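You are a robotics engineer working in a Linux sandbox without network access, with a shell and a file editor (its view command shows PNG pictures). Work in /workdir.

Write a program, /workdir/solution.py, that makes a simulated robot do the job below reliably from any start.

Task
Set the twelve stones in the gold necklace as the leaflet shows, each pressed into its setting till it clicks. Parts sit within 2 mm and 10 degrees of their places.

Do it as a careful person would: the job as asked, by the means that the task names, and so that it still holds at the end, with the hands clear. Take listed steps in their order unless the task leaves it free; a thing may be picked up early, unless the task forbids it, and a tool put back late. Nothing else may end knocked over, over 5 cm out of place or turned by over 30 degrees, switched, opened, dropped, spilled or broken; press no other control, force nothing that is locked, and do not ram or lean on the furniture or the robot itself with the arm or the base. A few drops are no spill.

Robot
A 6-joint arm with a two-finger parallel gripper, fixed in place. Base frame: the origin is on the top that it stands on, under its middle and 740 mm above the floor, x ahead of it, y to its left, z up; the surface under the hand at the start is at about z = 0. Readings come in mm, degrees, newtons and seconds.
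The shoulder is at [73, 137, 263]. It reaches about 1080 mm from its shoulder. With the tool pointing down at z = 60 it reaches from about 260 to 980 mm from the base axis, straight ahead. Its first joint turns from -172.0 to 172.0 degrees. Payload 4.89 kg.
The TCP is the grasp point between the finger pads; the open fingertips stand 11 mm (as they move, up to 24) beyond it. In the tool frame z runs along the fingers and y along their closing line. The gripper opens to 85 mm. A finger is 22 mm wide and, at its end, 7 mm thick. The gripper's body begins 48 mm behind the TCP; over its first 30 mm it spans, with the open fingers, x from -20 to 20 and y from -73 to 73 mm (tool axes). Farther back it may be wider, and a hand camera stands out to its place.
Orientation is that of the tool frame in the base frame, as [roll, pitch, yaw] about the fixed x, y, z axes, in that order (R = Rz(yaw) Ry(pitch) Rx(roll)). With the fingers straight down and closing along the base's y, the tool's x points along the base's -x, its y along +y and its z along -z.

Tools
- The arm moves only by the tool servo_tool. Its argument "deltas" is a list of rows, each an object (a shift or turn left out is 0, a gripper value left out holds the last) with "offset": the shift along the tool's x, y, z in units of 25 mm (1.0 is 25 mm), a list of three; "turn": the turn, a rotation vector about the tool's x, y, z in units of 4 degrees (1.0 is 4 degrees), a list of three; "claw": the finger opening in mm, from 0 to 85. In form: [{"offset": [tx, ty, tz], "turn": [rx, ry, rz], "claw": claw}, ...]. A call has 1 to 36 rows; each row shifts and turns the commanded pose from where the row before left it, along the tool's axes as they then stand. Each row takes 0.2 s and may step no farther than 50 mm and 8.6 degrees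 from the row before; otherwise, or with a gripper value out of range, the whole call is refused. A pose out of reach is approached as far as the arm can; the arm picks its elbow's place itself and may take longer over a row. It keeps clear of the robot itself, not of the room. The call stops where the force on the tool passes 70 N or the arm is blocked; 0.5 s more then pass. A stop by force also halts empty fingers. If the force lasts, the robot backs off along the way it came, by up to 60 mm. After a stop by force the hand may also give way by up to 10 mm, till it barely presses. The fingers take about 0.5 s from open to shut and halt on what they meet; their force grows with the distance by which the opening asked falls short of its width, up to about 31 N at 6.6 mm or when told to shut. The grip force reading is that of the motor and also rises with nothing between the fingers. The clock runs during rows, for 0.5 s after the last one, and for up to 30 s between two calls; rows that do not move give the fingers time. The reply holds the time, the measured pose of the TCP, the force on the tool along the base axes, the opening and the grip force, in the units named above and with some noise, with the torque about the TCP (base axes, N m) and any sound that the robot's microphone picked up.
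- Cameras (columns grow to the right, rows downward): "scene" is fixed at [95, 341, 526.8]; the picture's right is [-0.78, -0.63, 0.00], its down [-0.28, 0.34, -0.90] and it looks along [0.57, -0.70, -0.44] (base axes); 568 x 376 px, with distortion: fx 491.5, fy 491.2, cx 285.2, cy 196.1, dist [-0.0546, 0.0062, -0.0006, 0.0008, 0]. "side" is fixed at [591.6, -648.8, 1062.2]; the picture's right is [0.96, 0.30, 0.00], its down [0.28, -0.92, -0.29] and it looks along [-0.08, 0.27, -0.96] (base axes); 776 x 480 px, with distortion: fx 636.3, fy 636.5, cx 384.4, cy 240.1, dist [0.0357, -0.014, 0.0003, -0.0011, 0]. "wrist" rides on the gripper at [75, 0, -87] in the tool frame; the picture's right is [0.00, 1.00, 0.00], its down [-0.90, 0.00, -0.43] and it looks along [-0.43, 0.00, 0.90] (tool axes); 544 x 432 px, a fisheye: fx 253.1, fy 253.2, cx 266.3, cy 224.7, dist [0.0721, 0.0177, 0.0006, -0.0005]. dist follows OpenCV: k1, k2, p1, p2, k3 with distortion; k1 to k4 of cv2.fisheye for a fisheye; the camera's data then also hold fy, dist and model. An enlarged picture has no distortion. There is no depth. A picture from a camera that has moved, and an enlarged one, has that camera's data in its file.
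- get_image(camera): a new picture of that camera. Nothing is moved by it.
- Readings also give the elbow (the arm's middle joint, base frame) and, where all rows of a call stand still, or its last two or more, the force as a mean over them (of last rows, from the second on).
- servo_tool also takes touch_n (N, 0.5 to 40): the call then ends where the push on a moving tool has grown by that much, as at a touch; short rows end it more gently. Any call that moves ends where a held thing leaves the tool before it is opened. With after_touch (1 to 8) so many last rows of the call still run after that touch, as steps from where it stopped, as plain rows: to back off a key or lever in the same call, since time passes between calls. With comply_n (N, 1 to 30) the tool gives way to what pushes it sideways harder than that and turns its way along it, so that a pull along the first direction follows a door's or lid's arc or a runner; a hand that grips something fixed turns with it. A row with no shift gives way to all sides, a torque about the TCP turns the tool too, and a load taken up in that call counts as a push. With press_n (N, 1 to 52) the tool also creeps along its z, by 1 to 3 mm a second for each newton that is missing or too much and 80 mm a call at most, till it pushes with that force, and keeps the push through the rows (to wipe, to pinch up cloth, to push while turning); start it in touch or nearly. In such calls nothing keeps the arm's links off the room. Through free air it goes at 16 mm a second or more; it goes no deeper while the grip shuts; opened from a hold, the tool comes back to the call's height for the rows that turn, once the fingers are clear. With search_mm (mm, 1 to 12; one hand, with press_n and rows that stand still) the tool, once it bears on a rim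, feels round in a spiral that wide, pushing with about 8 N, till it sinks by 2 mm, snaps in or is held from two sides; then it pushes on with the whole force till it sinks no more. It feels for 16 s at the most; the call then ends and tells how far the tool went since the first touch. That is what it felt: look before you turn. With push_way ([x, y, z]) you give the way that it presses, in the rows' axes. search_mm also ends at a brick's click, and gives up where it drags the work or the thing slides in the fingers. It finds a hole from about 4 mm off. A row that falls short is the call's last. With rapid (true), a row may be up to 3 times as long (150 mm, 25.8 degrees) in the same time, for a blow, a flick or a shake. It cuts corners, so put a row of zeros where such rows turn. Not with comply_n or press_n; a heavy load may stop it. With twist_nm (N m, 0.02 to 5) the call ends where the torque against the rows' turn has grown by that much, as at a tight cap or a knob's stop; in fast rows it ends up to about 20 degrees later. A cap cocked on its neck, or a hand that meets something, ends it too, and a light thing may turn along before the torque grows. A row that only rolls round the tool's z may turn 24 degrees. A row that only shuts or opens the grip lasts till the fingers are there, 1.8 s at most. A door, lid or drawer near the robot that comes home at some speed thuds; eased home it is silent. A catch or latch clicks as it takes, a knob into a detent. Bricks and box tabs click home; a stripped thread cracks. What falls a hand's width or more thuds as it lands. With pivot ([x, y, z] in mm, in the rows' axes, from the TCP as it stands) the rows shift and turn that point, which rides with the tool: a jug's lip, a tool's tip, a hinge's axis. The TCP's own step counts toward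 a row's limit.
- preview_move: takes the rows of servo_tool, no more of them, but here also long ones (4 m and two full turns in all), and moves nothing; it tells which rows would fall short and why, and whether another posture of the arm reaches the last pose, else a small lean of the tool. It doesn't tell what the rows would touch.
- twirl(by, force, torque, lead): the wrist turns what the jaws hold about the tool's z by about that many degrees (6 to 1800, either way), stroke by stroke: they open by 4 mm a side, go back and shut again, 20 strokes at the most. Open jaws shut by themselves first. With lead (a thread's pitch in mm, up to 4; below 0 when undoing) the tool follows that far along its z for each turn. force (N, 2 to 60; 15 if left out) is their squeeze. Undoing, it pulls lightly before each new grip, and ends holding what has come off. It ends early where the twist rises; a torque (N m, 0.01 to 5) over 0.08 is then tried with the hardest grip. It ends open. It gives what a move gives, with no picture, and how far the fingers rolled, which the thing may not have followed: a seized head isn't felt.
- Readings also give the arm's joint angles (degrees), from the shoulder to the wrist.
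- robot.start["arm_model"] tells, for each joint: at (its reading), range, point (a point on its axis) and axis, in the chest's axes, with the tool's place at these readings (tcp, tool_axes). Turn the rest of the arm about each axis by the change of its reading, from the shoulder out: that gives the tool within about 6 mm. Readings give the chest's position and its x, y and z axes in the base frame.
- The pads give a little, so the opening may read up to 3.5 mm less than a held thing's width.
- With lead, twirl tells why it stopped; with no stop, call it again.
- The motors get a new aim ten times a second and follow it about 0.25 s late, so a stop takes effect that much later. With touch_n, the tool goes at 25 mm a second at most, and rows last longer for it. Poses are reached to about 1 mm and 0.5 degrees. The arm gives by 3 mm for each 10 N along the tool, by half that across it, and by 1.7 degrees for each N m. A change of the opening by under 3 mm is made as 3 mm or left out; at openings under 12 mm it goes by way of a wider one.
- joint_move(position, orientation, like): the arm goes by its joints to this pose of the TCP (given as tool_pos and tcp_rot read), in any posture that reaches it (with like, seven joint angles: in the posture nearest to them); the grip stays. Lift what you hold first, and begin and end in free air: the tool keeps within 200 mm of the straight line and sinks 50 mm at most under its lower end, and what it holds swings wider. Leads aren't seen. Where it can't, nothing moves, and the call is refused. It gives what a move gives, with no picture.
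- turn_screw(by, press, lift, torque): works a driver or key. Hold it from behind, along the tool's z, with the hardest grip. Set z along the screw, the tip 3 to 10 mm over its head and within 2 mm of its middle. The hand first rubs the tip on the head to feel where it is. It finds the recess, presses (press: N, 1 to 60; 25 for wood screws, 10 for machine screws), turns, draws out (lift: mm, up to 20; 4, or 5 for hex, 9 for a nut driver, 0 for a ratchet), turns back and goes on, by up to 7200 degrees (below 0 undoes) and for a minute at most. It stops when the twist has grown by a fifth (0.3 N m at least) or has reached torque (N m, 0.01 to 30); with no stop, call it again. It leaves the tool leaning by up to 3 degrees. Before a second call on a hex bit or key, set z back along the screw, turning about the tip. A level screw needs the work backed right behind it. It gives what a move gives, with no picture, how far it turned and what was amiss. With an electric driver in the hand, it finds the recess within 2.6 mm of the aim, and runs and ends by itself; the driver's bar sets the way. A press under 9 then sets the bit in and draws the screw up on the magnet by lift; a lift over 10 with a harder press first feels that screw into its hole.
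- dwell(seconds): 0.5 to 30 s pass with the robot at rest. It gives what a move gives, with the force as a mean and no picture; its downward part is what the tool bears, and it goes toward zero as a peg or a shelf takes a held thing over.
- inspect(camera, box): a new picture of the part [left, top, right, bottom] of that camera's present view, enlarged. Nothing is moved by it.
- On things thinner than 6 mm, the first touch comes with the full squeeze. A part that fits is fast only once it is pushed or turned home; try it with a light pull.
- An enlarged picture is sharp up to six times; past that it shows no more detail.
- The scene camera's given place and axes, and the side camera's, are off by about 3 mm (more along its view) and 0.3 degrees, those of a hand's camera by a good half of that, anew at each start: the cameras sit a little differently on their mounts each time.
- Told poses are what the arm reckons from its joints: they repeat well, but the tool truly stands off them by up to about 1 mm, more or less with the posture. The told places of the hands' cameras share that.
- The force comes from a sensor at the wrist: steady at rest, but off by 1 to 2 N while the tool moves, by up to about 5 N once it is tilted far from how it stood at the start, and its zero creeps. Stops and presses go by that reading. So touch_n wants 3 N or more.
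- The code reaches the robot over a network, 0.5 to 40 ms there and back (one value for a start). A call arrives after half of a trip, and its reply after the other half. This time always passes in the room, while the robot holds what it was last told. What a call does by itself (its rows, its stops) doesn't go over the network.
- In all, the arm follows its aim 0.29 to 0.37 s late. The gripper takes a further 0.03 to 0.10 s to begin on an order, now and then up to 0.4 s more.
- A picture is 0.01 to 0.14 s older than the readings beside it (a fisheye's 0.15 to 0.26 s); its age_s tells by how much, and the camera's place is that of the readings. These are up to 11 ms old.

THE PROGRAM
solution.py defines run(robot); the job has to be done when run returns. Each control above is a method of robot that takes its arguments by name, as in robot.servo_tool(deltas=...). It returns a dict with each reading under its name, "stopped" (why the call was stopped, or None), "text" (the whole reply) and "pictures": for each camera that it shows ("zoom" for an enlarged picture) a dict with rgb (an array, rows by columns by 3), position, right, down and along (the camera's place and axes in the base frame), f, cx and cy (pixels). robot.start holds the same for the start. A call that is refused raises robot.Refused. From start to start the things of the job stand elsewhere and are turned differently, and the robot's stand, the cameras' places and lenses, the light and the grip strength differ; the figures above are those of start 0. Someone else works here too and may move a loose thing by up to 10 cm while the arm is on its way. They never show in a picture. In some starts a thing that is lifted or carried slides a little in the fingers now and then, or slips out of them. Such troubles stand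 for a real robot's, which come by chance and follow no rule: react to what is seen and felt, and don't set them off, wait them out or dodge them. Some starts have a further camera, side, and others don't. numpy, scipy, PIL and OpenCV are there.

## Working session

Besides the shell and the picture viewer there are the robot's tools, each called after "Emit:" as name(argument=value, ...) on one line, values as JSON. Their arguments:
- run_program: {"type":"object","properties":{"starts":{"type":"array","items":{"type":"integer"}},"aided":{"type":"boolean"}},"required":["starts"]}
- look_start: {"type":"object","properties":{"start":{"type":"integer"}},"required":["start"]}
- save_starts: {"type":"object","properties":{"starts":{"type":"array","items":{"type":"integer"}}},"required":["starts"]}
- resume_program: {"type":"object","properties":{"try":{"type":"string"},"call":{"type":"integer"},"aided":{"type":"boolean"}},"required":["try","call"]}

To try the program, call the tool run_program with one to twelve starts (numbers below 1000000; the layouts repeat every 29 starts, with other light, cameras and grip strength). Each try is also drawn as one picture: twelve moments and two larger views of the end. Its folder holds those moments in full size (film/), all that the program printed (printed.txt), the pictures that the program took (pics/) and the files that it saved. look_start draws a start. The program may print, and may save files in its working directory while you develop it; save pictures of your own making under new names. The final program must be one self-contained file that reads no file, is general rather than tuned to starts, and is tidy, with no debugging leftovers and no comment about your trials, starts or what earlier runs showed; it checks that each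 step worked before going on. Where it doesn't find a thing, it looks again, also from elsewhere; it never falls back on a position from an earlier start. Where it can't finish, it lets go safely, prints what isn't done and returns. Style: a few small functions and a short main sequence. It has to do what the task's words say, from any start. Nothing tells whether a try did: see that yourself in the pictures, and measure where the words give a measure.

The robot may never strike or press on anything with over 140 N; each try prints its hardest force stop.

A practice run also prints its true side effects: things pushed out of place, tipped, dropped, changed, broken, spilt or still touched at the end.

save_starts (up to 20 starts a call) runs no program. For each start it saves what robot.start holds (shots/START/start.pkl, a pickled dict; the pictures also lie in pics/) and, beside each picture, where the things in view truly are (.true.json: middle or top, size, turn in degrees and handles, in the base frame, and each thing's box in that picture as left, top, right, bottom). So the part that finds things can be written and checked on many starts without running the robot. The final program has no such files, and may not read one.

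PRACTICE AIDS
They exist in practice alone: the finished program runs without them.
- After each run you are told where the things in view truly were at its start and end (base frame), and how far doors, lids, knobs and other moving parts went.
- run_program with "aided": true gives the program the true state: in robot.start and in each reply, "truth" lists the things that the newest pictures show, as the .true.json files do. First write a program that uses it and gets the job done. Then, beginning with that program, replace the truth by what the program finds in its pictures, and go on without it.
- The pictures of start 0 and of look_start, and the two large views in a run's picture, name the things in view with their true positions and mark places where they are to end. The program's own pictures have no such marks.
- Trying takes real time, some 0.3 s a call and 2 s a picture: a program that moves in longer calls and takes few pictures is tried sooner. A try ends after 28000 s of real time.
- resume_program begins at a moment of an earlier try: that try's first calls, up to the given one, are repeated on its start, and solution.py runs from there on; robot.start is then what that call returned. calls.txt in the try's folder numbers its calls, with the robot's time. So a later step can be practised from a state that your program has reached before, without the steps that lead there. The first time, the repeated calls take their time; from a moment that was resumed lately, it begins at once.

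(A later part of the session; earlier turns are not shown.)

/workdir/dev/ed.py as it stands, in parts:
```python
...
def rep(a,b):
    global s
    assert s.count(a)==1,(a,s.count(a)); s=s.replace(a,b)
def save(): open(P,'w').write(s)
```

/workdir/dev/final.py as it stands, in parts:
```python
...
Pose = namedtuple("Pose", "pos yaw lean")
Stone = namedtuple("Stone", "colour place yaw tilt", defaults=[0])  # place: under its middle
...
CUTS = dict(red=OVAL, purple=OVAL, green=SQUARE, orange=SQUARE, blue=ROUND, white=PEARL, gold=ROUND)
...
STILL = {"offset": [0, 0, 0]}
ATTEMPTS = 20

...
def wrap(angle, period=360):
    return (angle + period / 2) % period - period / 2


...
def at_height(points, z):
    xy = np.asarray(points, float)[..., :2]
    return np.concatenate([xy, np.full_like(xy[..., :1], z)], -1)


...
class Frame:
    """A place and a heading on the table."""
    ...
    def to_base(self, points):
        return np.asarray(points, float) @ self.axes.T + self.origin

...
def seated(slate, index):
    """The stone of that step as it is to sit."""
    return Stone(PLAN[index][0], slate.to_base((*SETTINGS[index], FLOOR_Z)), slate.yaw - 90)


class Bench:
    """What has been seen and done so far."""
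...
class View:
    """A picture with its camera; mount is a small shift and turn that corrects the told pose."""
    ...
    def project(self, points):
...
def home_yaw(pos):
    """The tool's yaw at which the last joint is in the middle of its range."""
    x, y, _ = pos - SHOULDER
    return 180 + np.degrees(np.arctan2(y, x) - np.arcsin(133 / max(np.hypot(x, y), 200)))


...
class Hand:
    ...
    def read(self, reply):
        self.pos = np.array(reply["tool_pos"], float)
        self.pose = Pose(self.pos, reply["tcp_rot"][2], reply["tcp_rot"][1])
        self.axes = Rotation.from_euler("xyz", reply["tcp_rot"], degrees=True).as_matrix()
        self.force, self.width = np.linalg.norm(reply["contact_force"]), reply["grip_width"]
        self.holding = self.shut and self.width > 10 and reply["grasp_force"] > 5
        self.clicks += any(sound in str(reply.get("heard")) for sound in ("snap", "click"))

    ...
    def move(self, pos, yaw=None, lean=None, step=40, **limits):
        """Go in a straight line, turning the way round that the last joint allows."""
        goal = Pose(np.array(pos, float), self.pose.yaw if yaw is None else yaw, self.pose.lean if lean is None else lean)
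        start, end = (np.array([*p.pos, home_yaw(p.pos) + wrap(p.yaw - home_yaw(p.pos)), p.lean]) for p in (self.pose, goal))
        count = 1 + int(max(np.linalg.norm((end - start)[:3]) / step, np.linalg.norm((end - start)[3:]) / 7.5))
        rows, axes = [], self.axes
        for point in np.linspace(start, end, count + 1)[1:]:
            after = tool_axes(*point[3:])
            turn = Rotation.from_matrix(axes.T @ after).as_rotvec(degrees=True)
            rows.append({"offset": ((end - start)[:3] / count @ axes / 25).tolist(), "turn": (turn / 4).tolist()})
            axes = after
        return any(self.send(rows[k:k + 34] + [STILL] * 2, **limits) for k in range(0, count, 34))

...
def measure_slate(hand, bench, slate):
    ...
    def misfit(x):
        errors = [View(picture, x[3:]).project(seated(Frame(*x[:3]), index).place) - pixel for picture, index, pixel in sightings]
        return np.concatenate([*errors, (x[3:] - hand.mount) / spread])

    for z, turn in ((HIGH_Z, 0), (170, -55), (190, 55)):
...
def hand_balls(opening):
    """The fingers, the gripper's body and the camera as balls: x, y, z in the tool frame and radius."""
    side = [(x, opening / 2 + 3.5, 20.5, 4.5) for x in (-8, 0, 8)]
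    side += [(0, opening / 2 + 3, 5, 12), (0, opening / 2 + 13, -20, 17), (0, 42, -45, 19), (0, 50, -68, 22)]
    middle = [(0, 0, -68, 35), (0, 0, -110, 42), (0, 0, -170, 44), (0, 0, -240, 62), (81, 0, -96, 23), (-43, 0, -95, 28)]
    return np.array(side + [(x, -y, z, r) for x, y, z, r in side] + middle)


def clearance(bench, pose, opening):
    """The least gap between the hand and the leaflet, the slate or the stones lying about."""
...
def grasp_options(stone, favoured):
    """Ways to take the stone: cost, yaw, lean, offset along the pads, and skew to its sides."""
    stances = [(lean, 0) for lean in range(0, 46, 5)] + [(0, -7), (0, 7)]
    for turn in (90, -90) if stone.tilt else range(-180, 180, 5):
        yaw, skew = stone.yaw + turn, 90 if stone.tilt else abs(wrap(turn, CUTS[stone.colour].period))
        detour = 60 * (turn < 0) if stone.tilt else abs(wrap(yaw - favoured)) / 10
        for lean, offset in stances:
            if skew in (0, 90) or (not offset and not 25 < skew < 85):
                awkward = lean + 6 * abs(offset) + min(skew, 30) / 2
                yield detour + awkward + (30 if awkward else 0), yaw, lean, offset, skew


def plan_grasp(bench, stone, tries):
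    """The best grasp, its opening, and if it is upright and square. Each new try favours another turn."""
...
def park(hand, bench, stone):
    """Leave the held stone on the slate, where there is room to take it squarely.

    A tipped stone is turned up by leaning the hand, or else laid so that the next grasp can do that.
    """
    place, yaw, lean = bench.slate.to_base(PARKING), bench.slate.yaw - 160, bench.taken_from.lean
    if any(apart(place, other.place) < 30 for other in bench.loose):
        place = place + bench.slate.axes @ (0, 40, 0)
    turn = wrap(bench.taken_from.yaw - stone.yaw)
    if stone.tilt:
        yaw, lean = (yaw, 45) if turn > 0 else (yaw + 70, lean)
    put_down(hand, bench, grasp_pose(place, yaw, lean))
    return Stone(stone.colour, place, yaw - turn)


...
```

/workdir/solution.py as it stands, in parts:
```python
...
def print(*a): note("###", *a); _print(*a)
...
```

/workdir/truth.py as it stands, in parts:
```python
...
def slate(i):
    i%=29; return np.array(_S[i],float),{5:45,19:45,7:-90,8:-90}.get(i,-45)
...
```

```bash
cd /workdir; cat dev/mk.sh; echo ----; cat dev/tail.py; echo ----; cat dev/drop.py; echo ----; cat dev/ed.py; echo ---; cat dev/summ.py; ls runs | tail -30; awk 'length>120 {print FILENAME": "FNR": "length}' dev/final.py
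```

```text
#!/bin/bash
cat /workdir/dev/final.py /workdir/dev/tail.py > /workdir/solution.py
----


# ---------------------------------------------------------------- dev logging
import pickle, sys, traceback, time
LOG, OUT = [], open("dev.txt", "w")
_print = print
def note(*a): _print(*a, file=OUT, flush=True)
def print(*a): note("###", *a); _print(*a)
def caller(n=2):
    f, names = sys._getframe(n), []
    while f and f.f_code.co_name not in ("_run", "run"):
        if f.f_code.co_name not in ("send", "move", "<genexpr>", "<listcomp>", "<dictcomp>", "look", "see", "logged", "_send"): names.append(f.f_code.co_name)
        f = f.f_back
    return names or ["run"]
_read = Hand.read
def read(self, reply):
    _read(self, reply); self.reply = reply; HAND[0] = self
    names = caller()
    if "__init__" in names: return reply
    note("  ", "<".join(names[:3]), "t", reply["time"], self.pos.round(1), round(self.pose.yaw), round(self.pose.lean), "F", reply["contact_force"], "w", self.width, reply["grasp_force"],
             (reply["stopped"] or "")[:60], reply.get("heard") or "", [k[:12] for k in reply if "reach" in k] or "")
    return reply
Hand.read = read
class Spy:
    def __init__(self, robot): self.r = robot; self.n = 0
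    def __getattr__(self, k):
        v = getattr(self.r, k)
        if k not in ("inspect", "get_image"): return v
        def logged(**a):
            reply = v(**a); names = caller(); h = HAND[0]
            p = dict(list(reply["pictures"].values())[0]); p["rgb"] = cv2.imencode(".png", p["rgb"])[1]
            LOG.append(dict(tag=names[0], pic=p, pos=h.pos, axes=h.axes, mount=h.mount, width=h.width, truth=reply.get("truth"), stack=names))
            note("   pic", len(LOG) - 1, names[0], reply.get("heard") or "")
            return reply
        return logged
HAND = [None]
def logged(name, show):
    f = globals()[name]
    def logged(*a, **k):
        t = time.process_time(); r = f(*a, **k); note(name.upper(), show(r, *a, **k), "cpu", round(time.process_time() - t, 1)); return r
    globals()[name] = logged
np.set_printoptions(suppress=True, precision=1, linewidth=200)
_fit = fit_stone
_match = match
SCORE = [0]
def match(*a):
    r = _match(*a); SCORE[0] = round(float(r[0]), 2); return r
def fit_stone(view, stone, turn=180, reach=6, band=0):
    r = _fit(view, stone, turn, reach, band); who = caller()[0]
    if who not in ("find_stones",): note("FIT", who, stone.colour, (r[0].place - stone.place)[:2], round(r[0].yaw - stone.yaw), SCORE[0], r[1] > 0, stone.tilt)
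    if LOG and "pic" in LOG[-1]: LOG[-1].setdefault("fits", []).append((who, tuple(stone), tuple(r[0]), r[1]))
    return r
logged("measure_slate", lambda r, h, b, s: (r, b.slate and (b.slate.origin[:2], round(b.slate.yaw, 1)), h.mount.round(2).tolist(), b.empty))
logged("find_leaflet", lambda r, h, s, d: (s.from_base(r.origin)[:2], round(r.yaw - s.yaw, 1)))
logged("find_stones", lambda r, h, b, d: [(s.colour, *b.slate.from_base(s.place).round().astype(int).tolist(), int(b.doubts(s))) for s in b.loose])
logged("plan_grasp", lambda r, b, s, n: (s.colour, b.slate.from_base(s.place), "turn", round(wrap(r[0].yaw - b.slate.yaw + 90)), "lean", int(r[0].lean), r[2], "room", round(float(clearance(b, r[0], r[1])), 1)))
logged("find_floors", lambda r, v, s, i, re: (len(r), {k: (p - seated(s, k).place)[:2] for k, p in r.items()} if len(r) < 3 else ""))
logged("line_up", lambda r, h, b, i, held: (i, "held", held, "goal", r))
logged("park", lambda r, h, b, s: (s.colour, s.tilt))
logged("examine", lambda r, v, s: (r.colour, "tilt", r.tilt, round(r.yaw)))
logged("set_stone", lambda r, h, b, i: i)
_run = run
def run(robot):
    try:
        _run(Spy(robot))
    except Exception:
        note(traceback.format_exc()); raise
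    finally:
        pickle.dump(LOG, open("log.pkl", "wb"))
----


# ---------------------------------------------------------------- dev: let a carried stone fall, to try the recovery
_line_up, DROPPED = line_up, set()
def line_up(hand, bench, index, held):
    if index in DROPPED or index not in (0, 3, 8):
        return _line_up(hand, bench, index, held)
    DROPPED.add(index)
    hand.move(*in_front(bench.leaflet, hand.pose))
    if index == 0:   # on its side, base away from the robot
        spot = bench.slate.to_base((-60, -170, CARRY_Z))
        hand.move(spot, home_yaw(spot) + 5, 0)
        hand.move(at_height(spot, 45), lean=-68)
        hand.grip(hand.width + 6)
        hand.move(at_height(spot, 90), lean=0)
    else:            # pushed against the slate's edge
        spot = bench.slate.to_base((0, -150, CARRY_Z))
        hand.move(spot, bench.slate.yaw - (90 if index == 3 else 180), 0)
        hand.move(at_height(spot, GRIP_Z + 1.5))
        hand.grip(hand.width + 10); hand.move(at_height(spot, CARRY_Z)); hand.grip(0)
        hand.move(bench.slate.to_base((0, -185, CARRY_Z)), bench.slate.yaw - 90); hand.move(at_height(hand.pos, GRIP_Z))
        hand.move(bench.slate.to_base((0, -107.5 - 11 - (17 if index == 3 else 15) - 1, GRIP_Z)), step=5)
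        hand.move(bench.slate.to_base((0, -160, GRIP_Z))); hand.move(at_height(hand.pos, CARRY_Z))
    r = hand.robot.get_image(camera="wrist")
    note("DROP", index, [(t["name"], bench.slate.from_base(np.array(t["centre"])).round().tolist(), t.get("tilt")) for t in r["truth"] if PLAN[index][0] in t["name"] and apart(t["centre"], spot) < 80])
    raise Trouble("injected drop")
----
P='/workdir/dev/final.py'
s=open(P).read()
def between(a,b,new):
    global s
    assert s.count(a)==1,(a,s.count(a))
    i=s.index(a); j=s.index(b,i); s=s[:i]+new+s[j:]
def rep(a,b):
    global s
    assert s.count(a)==1,(a,s.count(a)); s=s.replace(a,b)
def save(): open(P,'w').write(s)
---
import sys,glob,re,pickle,numpy as np
sys.path[:0]=['/workdir','/workdir/dev']
for d in sorted(glob.glob(f'/workdir/runs/{sys.argv[1]}*')):
    T=open(d+'/dev.txt').read().splitlines()
    g=lambda p:[l for l in T if l.startswith(p)]
    sc={w:min([float(l.split()[-3]) for l in g('FIT '+w) if l.split()[-2]=='True' and l.split()[-1]=='0'],default=0) for w in('examine','line_up','find_seated')}
    leans=sorted({int(re.search(r"'lean', (\d+)",l)[1]) for l in g('PLAN_GRASP')}) if 0 else max(int(re.search(r"'lean', (\d+)",l)[1]) for l in g('PLAN_GRASP'))
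    F=max(np.linalg.norm(eval(re.search(r' F (\[.*?\])',l)[1])) for l in T if ' F [' in l)
    print(d[14:],'t',re.findall(r' t ([\d.]+) ',' '.join(T))[-1],sc,'lean',leans,'parks',len(g('PARK')),'presses',len(g('FIT set_stone')),'F',round(F),'short',sum('out of reach' in l for l in T),[l[4:] for l in g('###')][:-1], g('###')[-1][4:14])
015_start76
015_start77
015_start78
015_start79
016_start63
016_start65
016_start80
016_start81
016_start82
016_start83
016_start84
016_start85
016_start86
017_start77
018_start65
018_start77
018_start87
018_start88
019_start87
019_start88
019_start89
020_start88
020_start89
020_start90
021_start88
021_start91
021_start92
021_start93
022_start93
022_start94
dev/final.py: 337: 122
dev/final.py: 338: 125
dev/final.py: 425: 130
dev/final.py: 519: 121
```

```bash
cd /workdir/dev; cp final.py final_v3.py; cat > e23.py <<'EOF'
from ed import *
rep("for turn in (90, -90) if stone.tilt else range(-180, 180, 5):", "for turn in range(-180, 180, 90 if stone.tilt else 5):")
rep("detour = 60 * (turn < 0) if stone.tilt", "detour = 60 * (turn != 90) if stone.tilt")
rep("(yaw, 45) if turn > 0 else (yaw + 70, lean)", "(yaw, 45) if abs(turn - 90) < 45 else (yaw + 70, lean)")
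rep('''        goal = Pose(np.array(pos, float), self.pose.yaw if yaw is None else yaw, self.pose.lean if lean is None else lean)
        start, end = (np.array([*p.pos, home_yaw(p.pos) + wrap(p.yaw - home_yaw(p.pos)), p.lean]) for p in (self.pose, goal))
''', '''        yaw, lean = self.pose.yaw if yaw is None else yaw, self.pose.lean if lean is None else lean
        start, end = (np.array([*pose.pos, home_yaw(pose.pos) + wrap(pose.yaw - home_yaw(pose.pos)), pose.lean])
                      for pose in (self.pose, Pose(np.array(pos, float), yaw, lean)))
''')
rep('''        errors = [View(picture, x[3:]).project(seated(Frame(*x[:3]), index).place) - pixel for picture, index, pixel in sightings]
''', '''        errors = [View(picture, x[3:]).project(seated(Frame(*x[:3]), index).place) - pixel
                  for picture, index, pixel in sightings]
''')
rep('''    middle = [(0, 0, -68, 35), (0, 0, -110, 42), (0, 0, -170, 44), (0, 0, -240, 62), (81, 0, -96, 23), (-43, 0, -95, 28)]
''', '''    middle = [(0, 0, -68, 35), (0, 0, -110, 42), (0, 0, -170, 44), (0, 0, -240, 62)]
    middle += [(81, 0, -96, 23), (-43, 0, -95, 28)]
''')
save()
EOF
python3 e23.py; awk 'length>120 {print FILENAME": "FNR": "length}' final.py; python3 -m pyflakes final.py 2>&1 | head; cat final.py tail.py drop.py | sed 's/^ATTEMPTS = 20/ATTEMPTS = 9/' > ../solution.py; python3 -c "import ast;ast.parse(open('/workdir/solution.py').read())"
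```

```text
python3.13: No module named pyflakes
```

Emit:
run_program(starts=[94], aided=true)

```text
start 94: the program ran to its end; ended at 732 s after 455 calls; force stops 1, the hardest at 70 N; side effects: none; picture: runs/023_start94/film.png
truly, at the start (base frame, mm): white pearl button middle [270.0, -418.0, 6.0], turned 135.0 degrees; square green stone middle [180.0, -414.0, 6.0], turned 54.0 degrees; round blue stone middle [178.0, -780.0, 6.0], turned 147.0 degrees; oval red stone middle [277.0, -368.0, 6.0], turned 44.0 degrees; round blue stone middle [127.0, -735.0, 6.0], turned -23.0 degrees; square green stone middle [277.0, -814.0, 6.0], turned 106.0 degrees; white pearl button middle [401.0, -780.0, 6.0], turned -140.0 degrees; white pearl button middle [436.0, -887.0, 6.0], turned -77.0 degrees; oval purple stone middle [432.0, -368.0, 6.0], turned 92.0 degrees; square orange stone middle [232.0, -476.0, 6.0], turned -163.0 degrees; oval purple stone middle [106.0, -632.0, 6.0], turned 179.0 degrees; white pearl button middle [85.0, -818.0, 6.0], turned 168.0 degrees; gold spacer bead middle [338.0, -223.0, 5.0], turned -28.0 degrees; white pearl bead middle [339.0, -171.0, 8.0], turned 142.0 degrees; blue barrel bead middle [291.0, -226.0, 10.0], turned 34.0 degrees; white pearl bead middle [238.0, -226.0, 8.0], turned 78.0 degrees
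truly, at the end (base frame, mm): white pearl button middle [308.0, -549.0, 24.0], turned 135.0 degrees; square green stone middle [271.0, -562.0, 24.0], turned 90.0 degrees; round blue stone middle [245.0, -666.0, 24.0], turned 147.0 degrees; oval red stone middle [236.0, -629.0, 24.0], turned 91.0 degrees; round blue stone middle [245.0, -591.0, 24.0], turned -23.0 degrees; square green stone middle [271.0, -695.0, 24.0], turned 90.0 degrees; white pearl button middle [307.0, -708.0, 24.0], turned -142.0 degrees; white pearl button middle [222.0, -704.0, 24.0], turned -117.0 degrees; oval purple stone middle [203.0, -669.0, 24.0], turned 91.0 degrees; square orange stone middle [196.0, -629.0, 24.0], turned -180.0 degrees; oval purple stone middle [203.0, -589.0, 24.0], turned 91.0 degrees; white pearl button middle [223.0, -553.0, 24.0], turned 169.0 degrees; setting slate middle [270.0, -629.0, 10.0], turned -90.0 degrees; necklace leaflet middle [549.0, -630.0, 133.0], turned -90.0 degrees
With 0 stones set: injected drop
With 0 stones set: the red stone is not where it was
With 3 stones set: stopped in row 4: the force on the tool passed its limit at 70 N (the readings are from after the stop); the commanded pose is now the measured one
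With 8 stones set: injected drop
All twelve stones are set.
```

```bash
cd /workdir; grep -n -E "^###|^DROP|^PARK|^EXAMINE|^PLAN_GRASP|passed its limit" runs/023_start94/dev.txt | cut -c1-200 | head -90
```

```text
46:PLAN_GRASP ('red', array([-260.9,    6.7,    0. ]), 'turn', -48, 'lean', 0, True, 'room', 17.2) cpu 0.0
52:EXAMINE ('red', 'tilt', 0, -46) cpu 0.4
53:PLAN_GRASP ('red', array([-261.3,    7.3,    0. ]), 'turn', -46, 'lean', 0, True, 'room', 17.4) cpu 0.0
65:DROP 0 [('oval red stone', [-94.0, -160.0, 6.0], 0)]
66:### With 0 stones set: injected drop
108:PLAN_GRASP ('red', array([ -94.5, -162.4,    0. ]), 'turn', -110, 'lean', 0, True, 'room', 27.7) cpu 0.0
117:### With 0 stones set: the red stone is not where it was
159:PLAN_GRASP ('red', array([ -51.8, -202.5,    0. ]), 'turn', -104, 'lean', 0, True, 'room', 33.4) cpu 0.0
166:EXAMINE ('red', 'tilt', 0, 76) cpu 0.4
167:PLAN_GRASP ('red', array([ -52.2, -202.1,    0. ]), 'turn', -104, 'lean', 0, True, 'room', 33.6) cpu 0.0
183:PLAN_GRASP ('blue', array([ 105.4, -143. ,    0. ]), 'turn', 0, 'lean', 0, True, 'room', 23.1) cpu 0.0
188:EXAMINE ('blue', 'tilt', 0, 0) cpu 0.0
189:PLAN_GRASP ('blue', array([ 104.6, -141.8,    0. ]), 'turn', 0, 'lean', 0, True, 'room', 21.9) cpu 0.0
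206:PLAN_GRASP ('blue', array([150.9, -92.3,   0. ]), 'turn', 0, 'lean', 0, True, 'room', 8.3) cpu 0.0
210:EXAMINE ('blue', 'tilt', 0, 0) cpu 0.0
211:PLAN_GRASP ('blue', array([150.3, -91.1,   0. ]), 'turn', 0, 'lean', 0, True, 'room', 7.7) cpu 0.0
227:PLAN_GRASP ('green', array([-215.4,  -90.7,    0. ]), 'turn', -37, 'lean', 0, True, 'room', 54.6) cpu 0.0
231:EXAMINE ('green', 'tilt', 0, -36) cpu 0.4
232:PLAN_GRASP ('green', array([-215.6,  -89.7,    0. ]), 'turn', -36, 'lean', 0, True, 'room', 53.6) cpu 0.0
245:   line_up<fetch<set_stone t 282.7 [  82.5 -629.3   36.2] -180 0 F [0.7, -0.4, 1.3] w 0.0 32.5 stopped in row 4: the force on the tool passed its limit at   
246:### With 3 stones set: stopped in row 4: the force on the tool passed its limit at 70 N (the readings are from after the stop); the commanded pose is now the measured one
299:PLAN_GRASP ('green', array([   1.4, -151.5,    0. ]), 'turn', -1, 'lean', 0, True, 'room', 21.4) cpu 0.0
305:EXAMINE ('green', 'tilt', 0, 0) cpu 0.3
306:PLAN_GRASP ('green', array([   0.4, -150.3,    0. ]), 'turn', 0, 'lean', 0, True, 'room', 22.4) cpu 0.0
323:PLAN_GRASP ('green', array([184.4,   8. ,   0. ]), 'turn', 15, 'lean', 0, True, 'room', 37.5) cpu 0.0
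327:EXAMINE ('green', 'tilt', 0, 16) cpu 0.3
328:PLAN_GRASP ('green', array([184.2,   8.2,   0. ]), 'turn', 16, 'lean', 0, True, 'room', 37.4) cpu 0.0
344:PLAN_GRASP ('white', array([-211.9,   -0.9,    0. ]), 'turn', 0, 'lean', 0, True, 'room', 34.6) cpu 0.0
348:EXAMINE ('white', 'tilt', 0, 0) cpu 0.0
349:PLAN_GRASP ('white', array([-211.9,   -0.7,    0. ]), 'turn', 0, 'lean', 0, True, 'room', 34.7) cpu 0.0
365:PLAN_GRASP ('white', array([150.7, 132.1,   0. ]), 'turn', 0, 'lean', 0, True, 'room', 19.7) cpu 0.0
370:EXAMINE ('white', 'tilt', 0, 0) cpu 0.0
371:PLAN_GRASP ('white', array([150.5, 131.7,   0. ]), 'turn', 0, 'lean', 0, True, 'room', 19.2) cpu 0.0
388:PLAN_GRASP ('orange', array([-152.7,  -40. ,    0. ]), 'turn', 17, 'lean', 0, True, 'room', 11.1) cpu 0.0
392:EXAMINE ('orange', 'tilt', 0, 16) cpu 0.3
393:PLAN_GRASP ('orange', array([-152.7,  -39. ,    0. ]), 'turn', 16, 'lean', 0, True, 'room', 11.0) cpu 0.0
410:PLAN_GRASP ('purple', array([   3.4, -194.3,    0. ]), 'turn', -100, 'lean', 0, True, 'room', 52.6) cpu 0.0
414:EXAMINE ('purple', 'tilt', 0, 78) cpu 0.6
415:PLAN_GRASP ('purple', array([   2.8, -193.1,    0. ]), 'turn', -102, 'lean', 0, True, 'room', 51.7) cpu 0.0
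433:DROP 8 [('oval purple stone', [1.0, -115.0, 6.0], 0)]
434:### With 8 stones set: injected drop
500:PLAN_GRASP ('purple', array([   0.4, -117.7,    0. ]), 'turn', -10, 'lean', 0, False, 'room', 1.3) cpu 0.5
507:EXAMINE ('purple', 'tilt', 0, 82) cpu 0.7
508:PLAN_GRASP ('purple', array([   0.8, -117.3,    0. ]), 'turn', -8, 'lean', 0, False, 'room', 1.6) cpu 0.4
518:PARK ('purple', 0) cpu 0.0
519:PLAN_GRASP ('purple', array([-0. , 35. , 15.5]), 'turn', 20, 'lean', 0, True, 'room', 2.8) cpu 0.0
524:EXAMINE ('purple', 'tilt', 0, 18) cpu 0.6
525:PLAN_GRASP ('purple', array([ 8.8, 36.4, 15.5]), 'turn', 18, 'lean', 0, True, 'room', 2.8) cpu 0.0
542:PLAN_GRASP ('purple', array([-260.8,  161.1,    0. ]), 'turn', 2, 'lean', 0, True, 'room', 19.6) cpu 0.0
547:EXAMINE ('purple', 'tilt', 0, 2) cpu 0.7
548:PLAN_GRASP ('purple', array([-261.6,  161.5,    0. ]), 'turn', 2, 'lean', 0, True, 'room', 19.7) cpu 0.0
580:PLAN_GRASP ('white', array([ 189.3, -184.2,    0. ]), 'turn', 0, 'lean', 0, True, 'room', 78.8) cpu 0.0
585:EXAMINE ('white', 'tilt', 0, 0) cpu 0.0
586:PLAN_GRASP ('white', array([ 189.1, -184. ,    0. ]), 'turn', 0, 'lean', 0, True, 'room', 78.5) cpu 0.0
603:PLAN_GRASP ('white', array([258.6, 166.6,   0. ]), 'turn', -30, 'lean', 15, False, 'room', 8.6) cpu 0.0
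608:EXAMINE ('white', 'tilt', 0, 0) cpu 0.0
609:PLAN_GRASP ('white', array([257.2, 166.2,   0. ]), 'turn', -30, 'lean', 15, False, 'room', 8.0) cpu 0.0
620:PARK ('white', 0) cpu 0.0
621:PLAN_GRASP ('white', array([-0. , 35. , 15.5]), 'turn', 0, 'lean', 0, True, 'room', 2.8) cpu 0.1
625:EXAMINE ('white', 'tilt', 0, -40) cpu 0.0
626:PLAN_GRASP ('white', array([ 1.4, 35. , 15.5]), 'turn', 0, 'lean', 0, True, 'room', 2.8) cpu 0.1
658:### All twelve stones are set.
```

View /workdir/runs/023_start94/film.png

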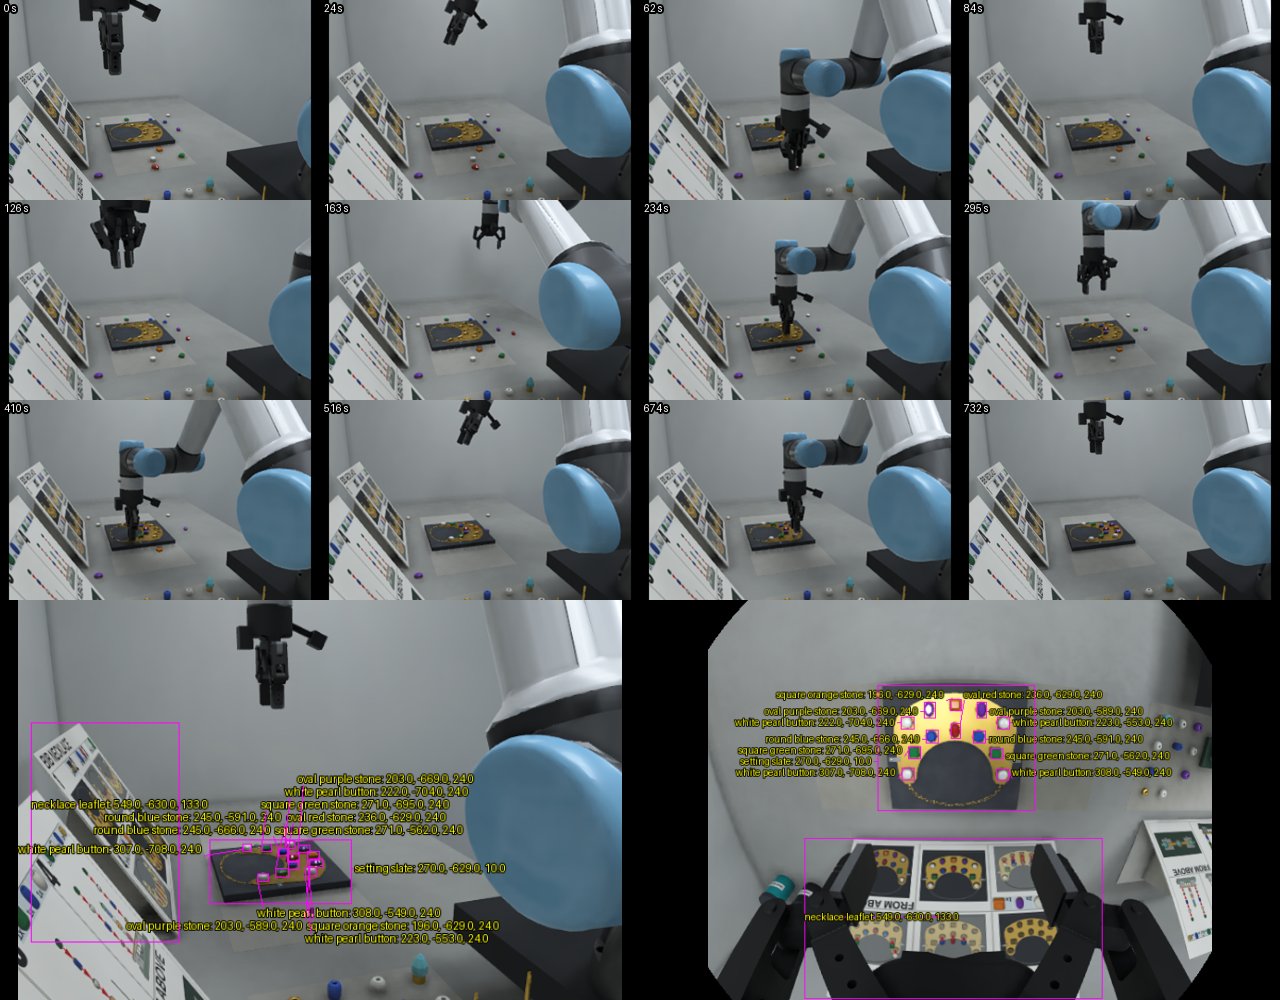

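```bash
cd /workdir/dev; grep -n -E "^###|^DROP|^EXAMINE|^PLAN_GRASP" ../runs/022_start94/dev.txt | tail -12 | cut -c1-170; cat > t_edge.py <<'EOF'
import numpy as np, final as F
b=F.Bench(); b.slate=F.Frame(270,-629,-90); b.leaflet=F.Frame(*b.slate.to_base((0,200,0))[:2],-90)
for col in ("purple","green","blue"):
  for yaw in range(-180,180,30):
    cut=F.CUTS[col]
    rings=np.array([F.at_height(cut.outline*s,z) for s,z,_ in cut.layers]).reshape(-1,3)
    rings=rings@F.Rotation.from_euler("xz",(90,yaw),degrees=True).as_matrix().T
    half=(rings[:,1]-rings[:,1].mean()).max()
    st=F.Stone(col,b.slate.to_base((0,-107.5-half-0.5,0)),b.slate.yaw+yaw,90)
    g,o,sq=F.plan_grasp(b,st,0)
    print(col,yaw,'turn',round(F.wrap(g.yaw-st.yaw)),'lean',g.lean,'room',round(F.clearance(b,g,o),1), end=' | ')
  print()
EOF
python3 t_edge.py; cp final.py ../solution.py; python3 - <<'EOF'
import ast,re
src=open('/workdir/solution.py').read(); t=ast.parse(src)
names=[n.name for n in ast.walk(t) if isinstance(n,(ast.FunctionDef,ast.ClassDef))]
names+=[x.id for n in t.body if isinstance(n,ast.Assign) for tg in n.targets for x in ast.walk(tg) if isinstance(x,ast.Name)]
print('used once only:',[n for n in names if len(re.findall(r'\b'+n+r'\b',src))<2])
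print('truth' in src, 'open(' in src, len(src.splitlines()))
EOF
```

```text
349:EXAMINE ('red', 'tilt', 90, 18) cpu 4.8
350:PLAN_GRASP ('red', array([ -69.3, -121.1,    0. ]), 'turn', -72, 'lean', 15, False, 'room', -4.5) cpu 0.0
353:### With 0 stones set: something is in the way of the red stone
397:PLAN_GRASP ('red', array([ -69.6, -122.8,    0. ]), 'turn', 8, 'lean', 0, True, 'room', 0.6) cpu 0.0
407:EXAMINE ('red', 'tilt', 90, 20) cpu 5.2
408:PLAN_GRASP ('red', array([ -69.2, -122. ,    0. ]), 'turn', -70, 'lean', 15, False, 'room', -4.5) cpu 0.1
412:### With 0 stones set: something is in the way of the red stone
456:PLAN_GRASP ('red', array([ -69.5, -122.6,    0. ]), 'turn', 6, 'lean', 0, True, 'room', 0.9) cpu 0.0
466:EXAMINE ('red', 'tilt', 90, 18) cpu 4.1
467:PLAN_GRASP ('red', array([ -68.7, -122.2,    0. ]), 'turn', -72, 'lean', 15, False, 'room', -4.5) cpu 0.0
471:### With 0 stones set: something is in the way of the red stone
472:### Not done: red, blue, blue, green, green, white, white, orange, purple, purple, white, white
purple -180 turn 90 lean 0 room 1.4 | purple -150 turn 90 lean 15 room -4.5 | purple -120 turn -180 lean 25 room -3.8 | purple -90 turn -180 lean 10 room 2.3 | purple -60 turn -180 lean 0 room -1.8 | purple -30 turn 90 lean 25 room -3.9 | purple 0 turn 90 lean 0 room 1.1 | purple 30 turn 90 lean 25 room -3.9 | purple 60 turn -180 lean 0 room -1.8 | purple 90 turn 0 lean 10 room 2.3 | purple 120 turn 0 lean 25 room -3.8 | purple 150 turn 90 lean 15 room -4.5 | 
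green -180 turn 90 lean 0 room 1.4 | green -150 turn 90 lean 15 room -4.5 | green -120 turn 90 lean 15 room -4.5 | green -90 turn -180 lean 0 room 3.5 | green -60 turn 90 lean 15 room -4.5 | green -30 turn 90 lean 15 room -4.5 | green 0 turn 90 lean 0 room 1.1 | green 30 turn 90 lean 15 room -4.5 | green 60 turn 90 lean 15 room -4.5 | green 90 turn -180 lean 0 room 3.5 | green 120 turn 90 lean 15 room -4.5 | green 150 turn 90 lean 15 room -4.5 | 
blue -180 turn 90 lean 0 room 1.4 | blue -150 turn 90 lean 15 room -4.5 | blue -120 turn 90 lean 15 room -4.5 | blue -90 turn -180 lean 0 room 4.0 | blue -60 turn 90 lean 15 room -4.5 | blue -30 turn 90 lean 15 room -4.5 | blue 0 turn 90 lean 0 room 1.1 | blue 30 turn 90 lean 15 room -4.5 | blue 60 turn 90 lean 15 room -4.5 | blue 90 turn -180 lean 0 room 4.0 | blue 120 turn 90 lean 15 room -4.5 | blue 150 turn 90 lean 15 room -4.5 | 
used once only: ['run']
False False 758
```

```bash
cd /workdir/dev; cat > e24.py <<'EOF'
from ed import *
rep("for turn in range(-180, 180, 90 if stone.tilt else 5):", "for turn in range(-180, 180, 5):")
rep("detour = 60 * (turn != 90) if stone.tilt", "detour = 60 * (turn != 90) + 2 * abs(wrap(turn, 90)) if stone.tilt")
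rep("if abs(turn - 90) < 45 else", "if abs(turn - 90) < 3 else")
save()
EOF
python3 e24.py; python3 t_edge.py; awk 'length>120 {print FILENAME": "FNR": "length}' final.py; grep -n "get_image" ../runs/022_start94/calls.txt | cut -c1-120; grep -n -E "^###|^DROP|^EXAMINE|^PARK|^FIND_LEAFLET" ../runs/022_start94/dev.txt | cut -c1-150; bash mk.sh
```

```text
purple -180 turn 90 lean 0 room 1.4 | purple -150 turn -120 lean 0 room 3.8 | purple -120 turn -150 lean 10 room 2.0 | purple -90 turn -180 lean 10 room 2.3 | purple -60 turn 150 lean 10 room 3.6 | purple -30 turn 120 lean 10 room 1.9 | purple 0 turn 90 lean 0 room 1.1 | purple 30 turn 60 lean 10 room 1.9 | purple 60 turn 30 lean 10 room 3.6 | purple 90 turn 0 lean 10 room 2.3 | purple 120 turn -30 lean 10 room 2.0 | purple 150 turn -60 lean 0 room 3.8 | 
green -180 turn 90 lean 0 room 1.4 | green -150 turn -120 lean 0 room 2.9 | green -120 turn -150 lean 0 room 3.5 | green -90 turn -180 lean 0 room 3.5 | green -60 turn -25 lean 0 room 3.6 | green -30 turn -60 lean 0 room 4.6 | green 0 turn 90 lean 0 room 1.1 | green 30 turn -120 lean 0 room 4.6 | green 60 turn -155 lean 0 room 3.6 | green 90 turn -180 lean 0 room 3.5 | green 120 turn -30 lean 0 room 3.5 | green 150 turn -60 lean 0 room 2.9 | 
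blue -180 turn 90 lean 0 room 1.4 | blue -150 turn -120 lean 0 room 3.1 | blue -120 turn -150 lean 0 room 4.0 | blue -90 turn -180 lean 0 room 4.0 | blue -60 turn -25 lean 0 room 4.0 | blue -30 turn 120 lean 15 room 1.3 | blue 0 turn 90 lean 0 room 1.1 | blue 30 turn 60 lean 15 room 1.3 | blue 60 turn -155 lean 0 room 4.0 | blue 90 turn -180 lean 0 room 4.0 | blue 120 turn -30 lean 0 room 4.0 | blue 150 turn -60 lean 0 room 3.1 | 
3:3 2.3 s get_image
4:4 4.0 s get_image
5:5 5.5 s get_image
15:15 25.9 s get_image
53:53 80.5 s get_image
64:64 98.7 s get_image
108:108 165.8 s get_image
153:153 234.4 s get_image
197:197 305.8 s get_image
241:241 373.3 s get_image
284:284 441.2 s get_image
329:329 511.3 s get_image
20:FIND_LEAFLET (array([ -1.5, 182. ]), np.float64(0.0)) cpu 1.1
52:EXAMINE ('red', 'tilt', 0, -46) cpu 0.8
64:DROP 0 [('oval red stone', [-70.0, -119.0, 7.0], 90)]
65:### With 0 stones set: injected drop
81:FIND_LEAFLET (array([ -1.5, 177.5]), np.float64(0.0)) cpu 0.9
117:EXAMINE ('red', 'tilt', 90, 20) cpu 5.0
121:### With 0 stones set: something is in the way of the red stone
139:FIND_LEAFLET (array([  1.5, 177.5]), np.float64(0.6)) cpu 1.2
175:EXAMINE ('red', 'tilt', 90, 18) cpu 4.9
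180:### With 0 stones set: something is in the way of the red stone
198:FIND_LEAFLET (array([ -1.5, 179. ]), np.float64(0.0)) cpu 1.1
233:EXAMINE ('red', 'tilt', 90, 18) cpu 5.2
238:### With 0 stones set: something is in the way of the red stone
256:FIND_LEAFLET (array([ -0. , 177.5]), np.float64(0.6)) cpu 1.0
291:EXAMINE ('red', 'tilt', 90, 18) cpu 4.6
296:### With 0 stones set: something is in the way of the red stone
314:FIND_LEAFLET (array([ -1.5, 180.5]), np.float64(-0.6)) cpu 1.1
349:EXAMINE ('red', 'tilt', 90, 18) cpu 4.8
353:### With 0 stones set: something is in the way of the red stone
371:FIND_LEAFLET (array([  0. , 177.5]), np.float64(0.6)) cpu 1.1
407:EXAMINE ('red', 'tilt', 90, 20) cpu 5.2
412:### With 0 stones set: something is in the way of the red stone
430:FIND_LEAFLET (array([ -0. , 177.5]), np.float64(0.6)) cpu 1.0
466:EXAMINE ('red', 'tilt', 90, 18) cpu 4.1
471:### With 0 stones set: something is in the way of the red stone
472:### Not done: red, blue, blue, green, green, white, white, orange, purple, purple, white, white
```

Emit:
resume_program(try="022_start94", call=64, aided=true)

```text
start 94: the program ran to its end; ended at 601 s after 279 calls; force stops 0; side effects: none; picture: runs/024_start94/film.png
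truly, at the start (base frame, mm): white pearl button middle [270.0, -418.0, 6.0], turned 135.0 degrees; square green stone middle [180.0, -414.0, 6.0], turned 54.0 degrees; round blue stone middle [178.0, -780.0, 6.0], turned 147.0 degrees; oval red stone middle [277.0, -368.0, 6.0], turned 44.0 degrees; round blue stone middle [127.0, -735.0, 6.0], turned -23.0 degrees; square green stone middle [277.0, -814.0, 6.0], turned 106.0 degrees; white pearl button middle [401.0, -780.0, 6.0], turned -140.0 degrees; white pearl button middle [436.0, -887.0, 6.0], turned -77.0 degrees; oval purple stone middle [432.0, -368.0, 6.0], turned 92.0 degrees; square orange stone middle [232.0, -476.0, 6.0], turned -163.0 degrees; oval purple stone middle [106.0, -632.0, 6.0], turned 179.0 degrees; white pearl button middle [85.0, -818.0, 6.0], turned 168.0 degrees; gold spacer bead middle [338.0, -223.0, 5.0], turned -28.0 degrees; white pearl bead middle [339.0, -171.0, 8.0], turned 142.0 degrees; blue barrel bead middle [291.0, -226.0, 10.0], turned 34.0 degrees; white pearl bead middle [238.0, -226.0, 8.0], turned 78.0 degrees
truly, at the end (base frame, mm): white pearl button middle [308.0, -549.0, 24.0], turned 135.0 degrees; square green stone middle [272.0, -562.0, 24.0], turned 90.0 degrees; round blue stone middle [245.0, -666.0, 24.0], turned 147.0 degrees; oval red stone middle [236.0, -628.0, 24.0], turned 90.0 degrees; round blue stone middle [246.0, -591.0, 24.0], turned -23.0 degrees; square green stone middle [271.0, -695.0, 24.0], turned 90.0 degrees; white pearl button middle [307.0, -708.0, 24.0], turned -140.0 degrees; white pearl button middle [222.0, -704.0, 24.0], turned -119.0 degrees; oval purple stone middle [203.0, -668.0, 24.0], turned 90.0 degrees;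 square orange stone middle [196.0, -628.0, 24.0], turned -180.0 degrees; oval purple stone middle [203.0, -588.0, 24.0], turned -90.0 degrees; white pearl button middle [223.0, -553.0, 24.0], turned 168.0 degrees; setting slate middle [270.0, -629.0, 10.0], turned -90.0 degrees; necklace leaflet middle [549.0, -630.0, 133.0], turned -90.0 degrees
All twelve stones are set.
```

```bash
cd /workdir; grep -n -E "^###|^PARK|^EXAMINE" runs/024_start94/dev.txt | head -8 | cut -c1-150; cp dev/final.py solution.py; cp dev/final.py dev/final_v4.py; tail -5 solution.py; grep -c -E "truth|pickle|open\(" solution.py; md5sum solution.py
```

```text
53:EXAMINE ('red', 'tilt', 90, 20) cpu 3.2
65:PARK ('red', 90) cpu 0.0
73:EXAMINE ('red', 'tilt', 90, 180) cpu 3.3
85:PARK ('red', 90) cpu 0.0
92:EXAMINE ('red', 'tilt', 90, 360) cpu 3.6
104:PARK ('red', 90) cpu 0.0
110:EXAMINE ('red', 'tilt', 0, 14) cpu 0.5
133:EXAMINE ('blue', 'tilt', 0, 0) cpu 0.0
    else:
        left = [colour for index, (colour, *_) in enumerate(PLAN) if index not in bench.clicked]
        print("Not done:", ", ".join(left) or "the last check of the necklace")
    with suppress(Trouble, robot.Refused):
        withdraw(hand, bench)
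0
d4c3db44e53b2615c479175d80bebd3a  solution.py
```

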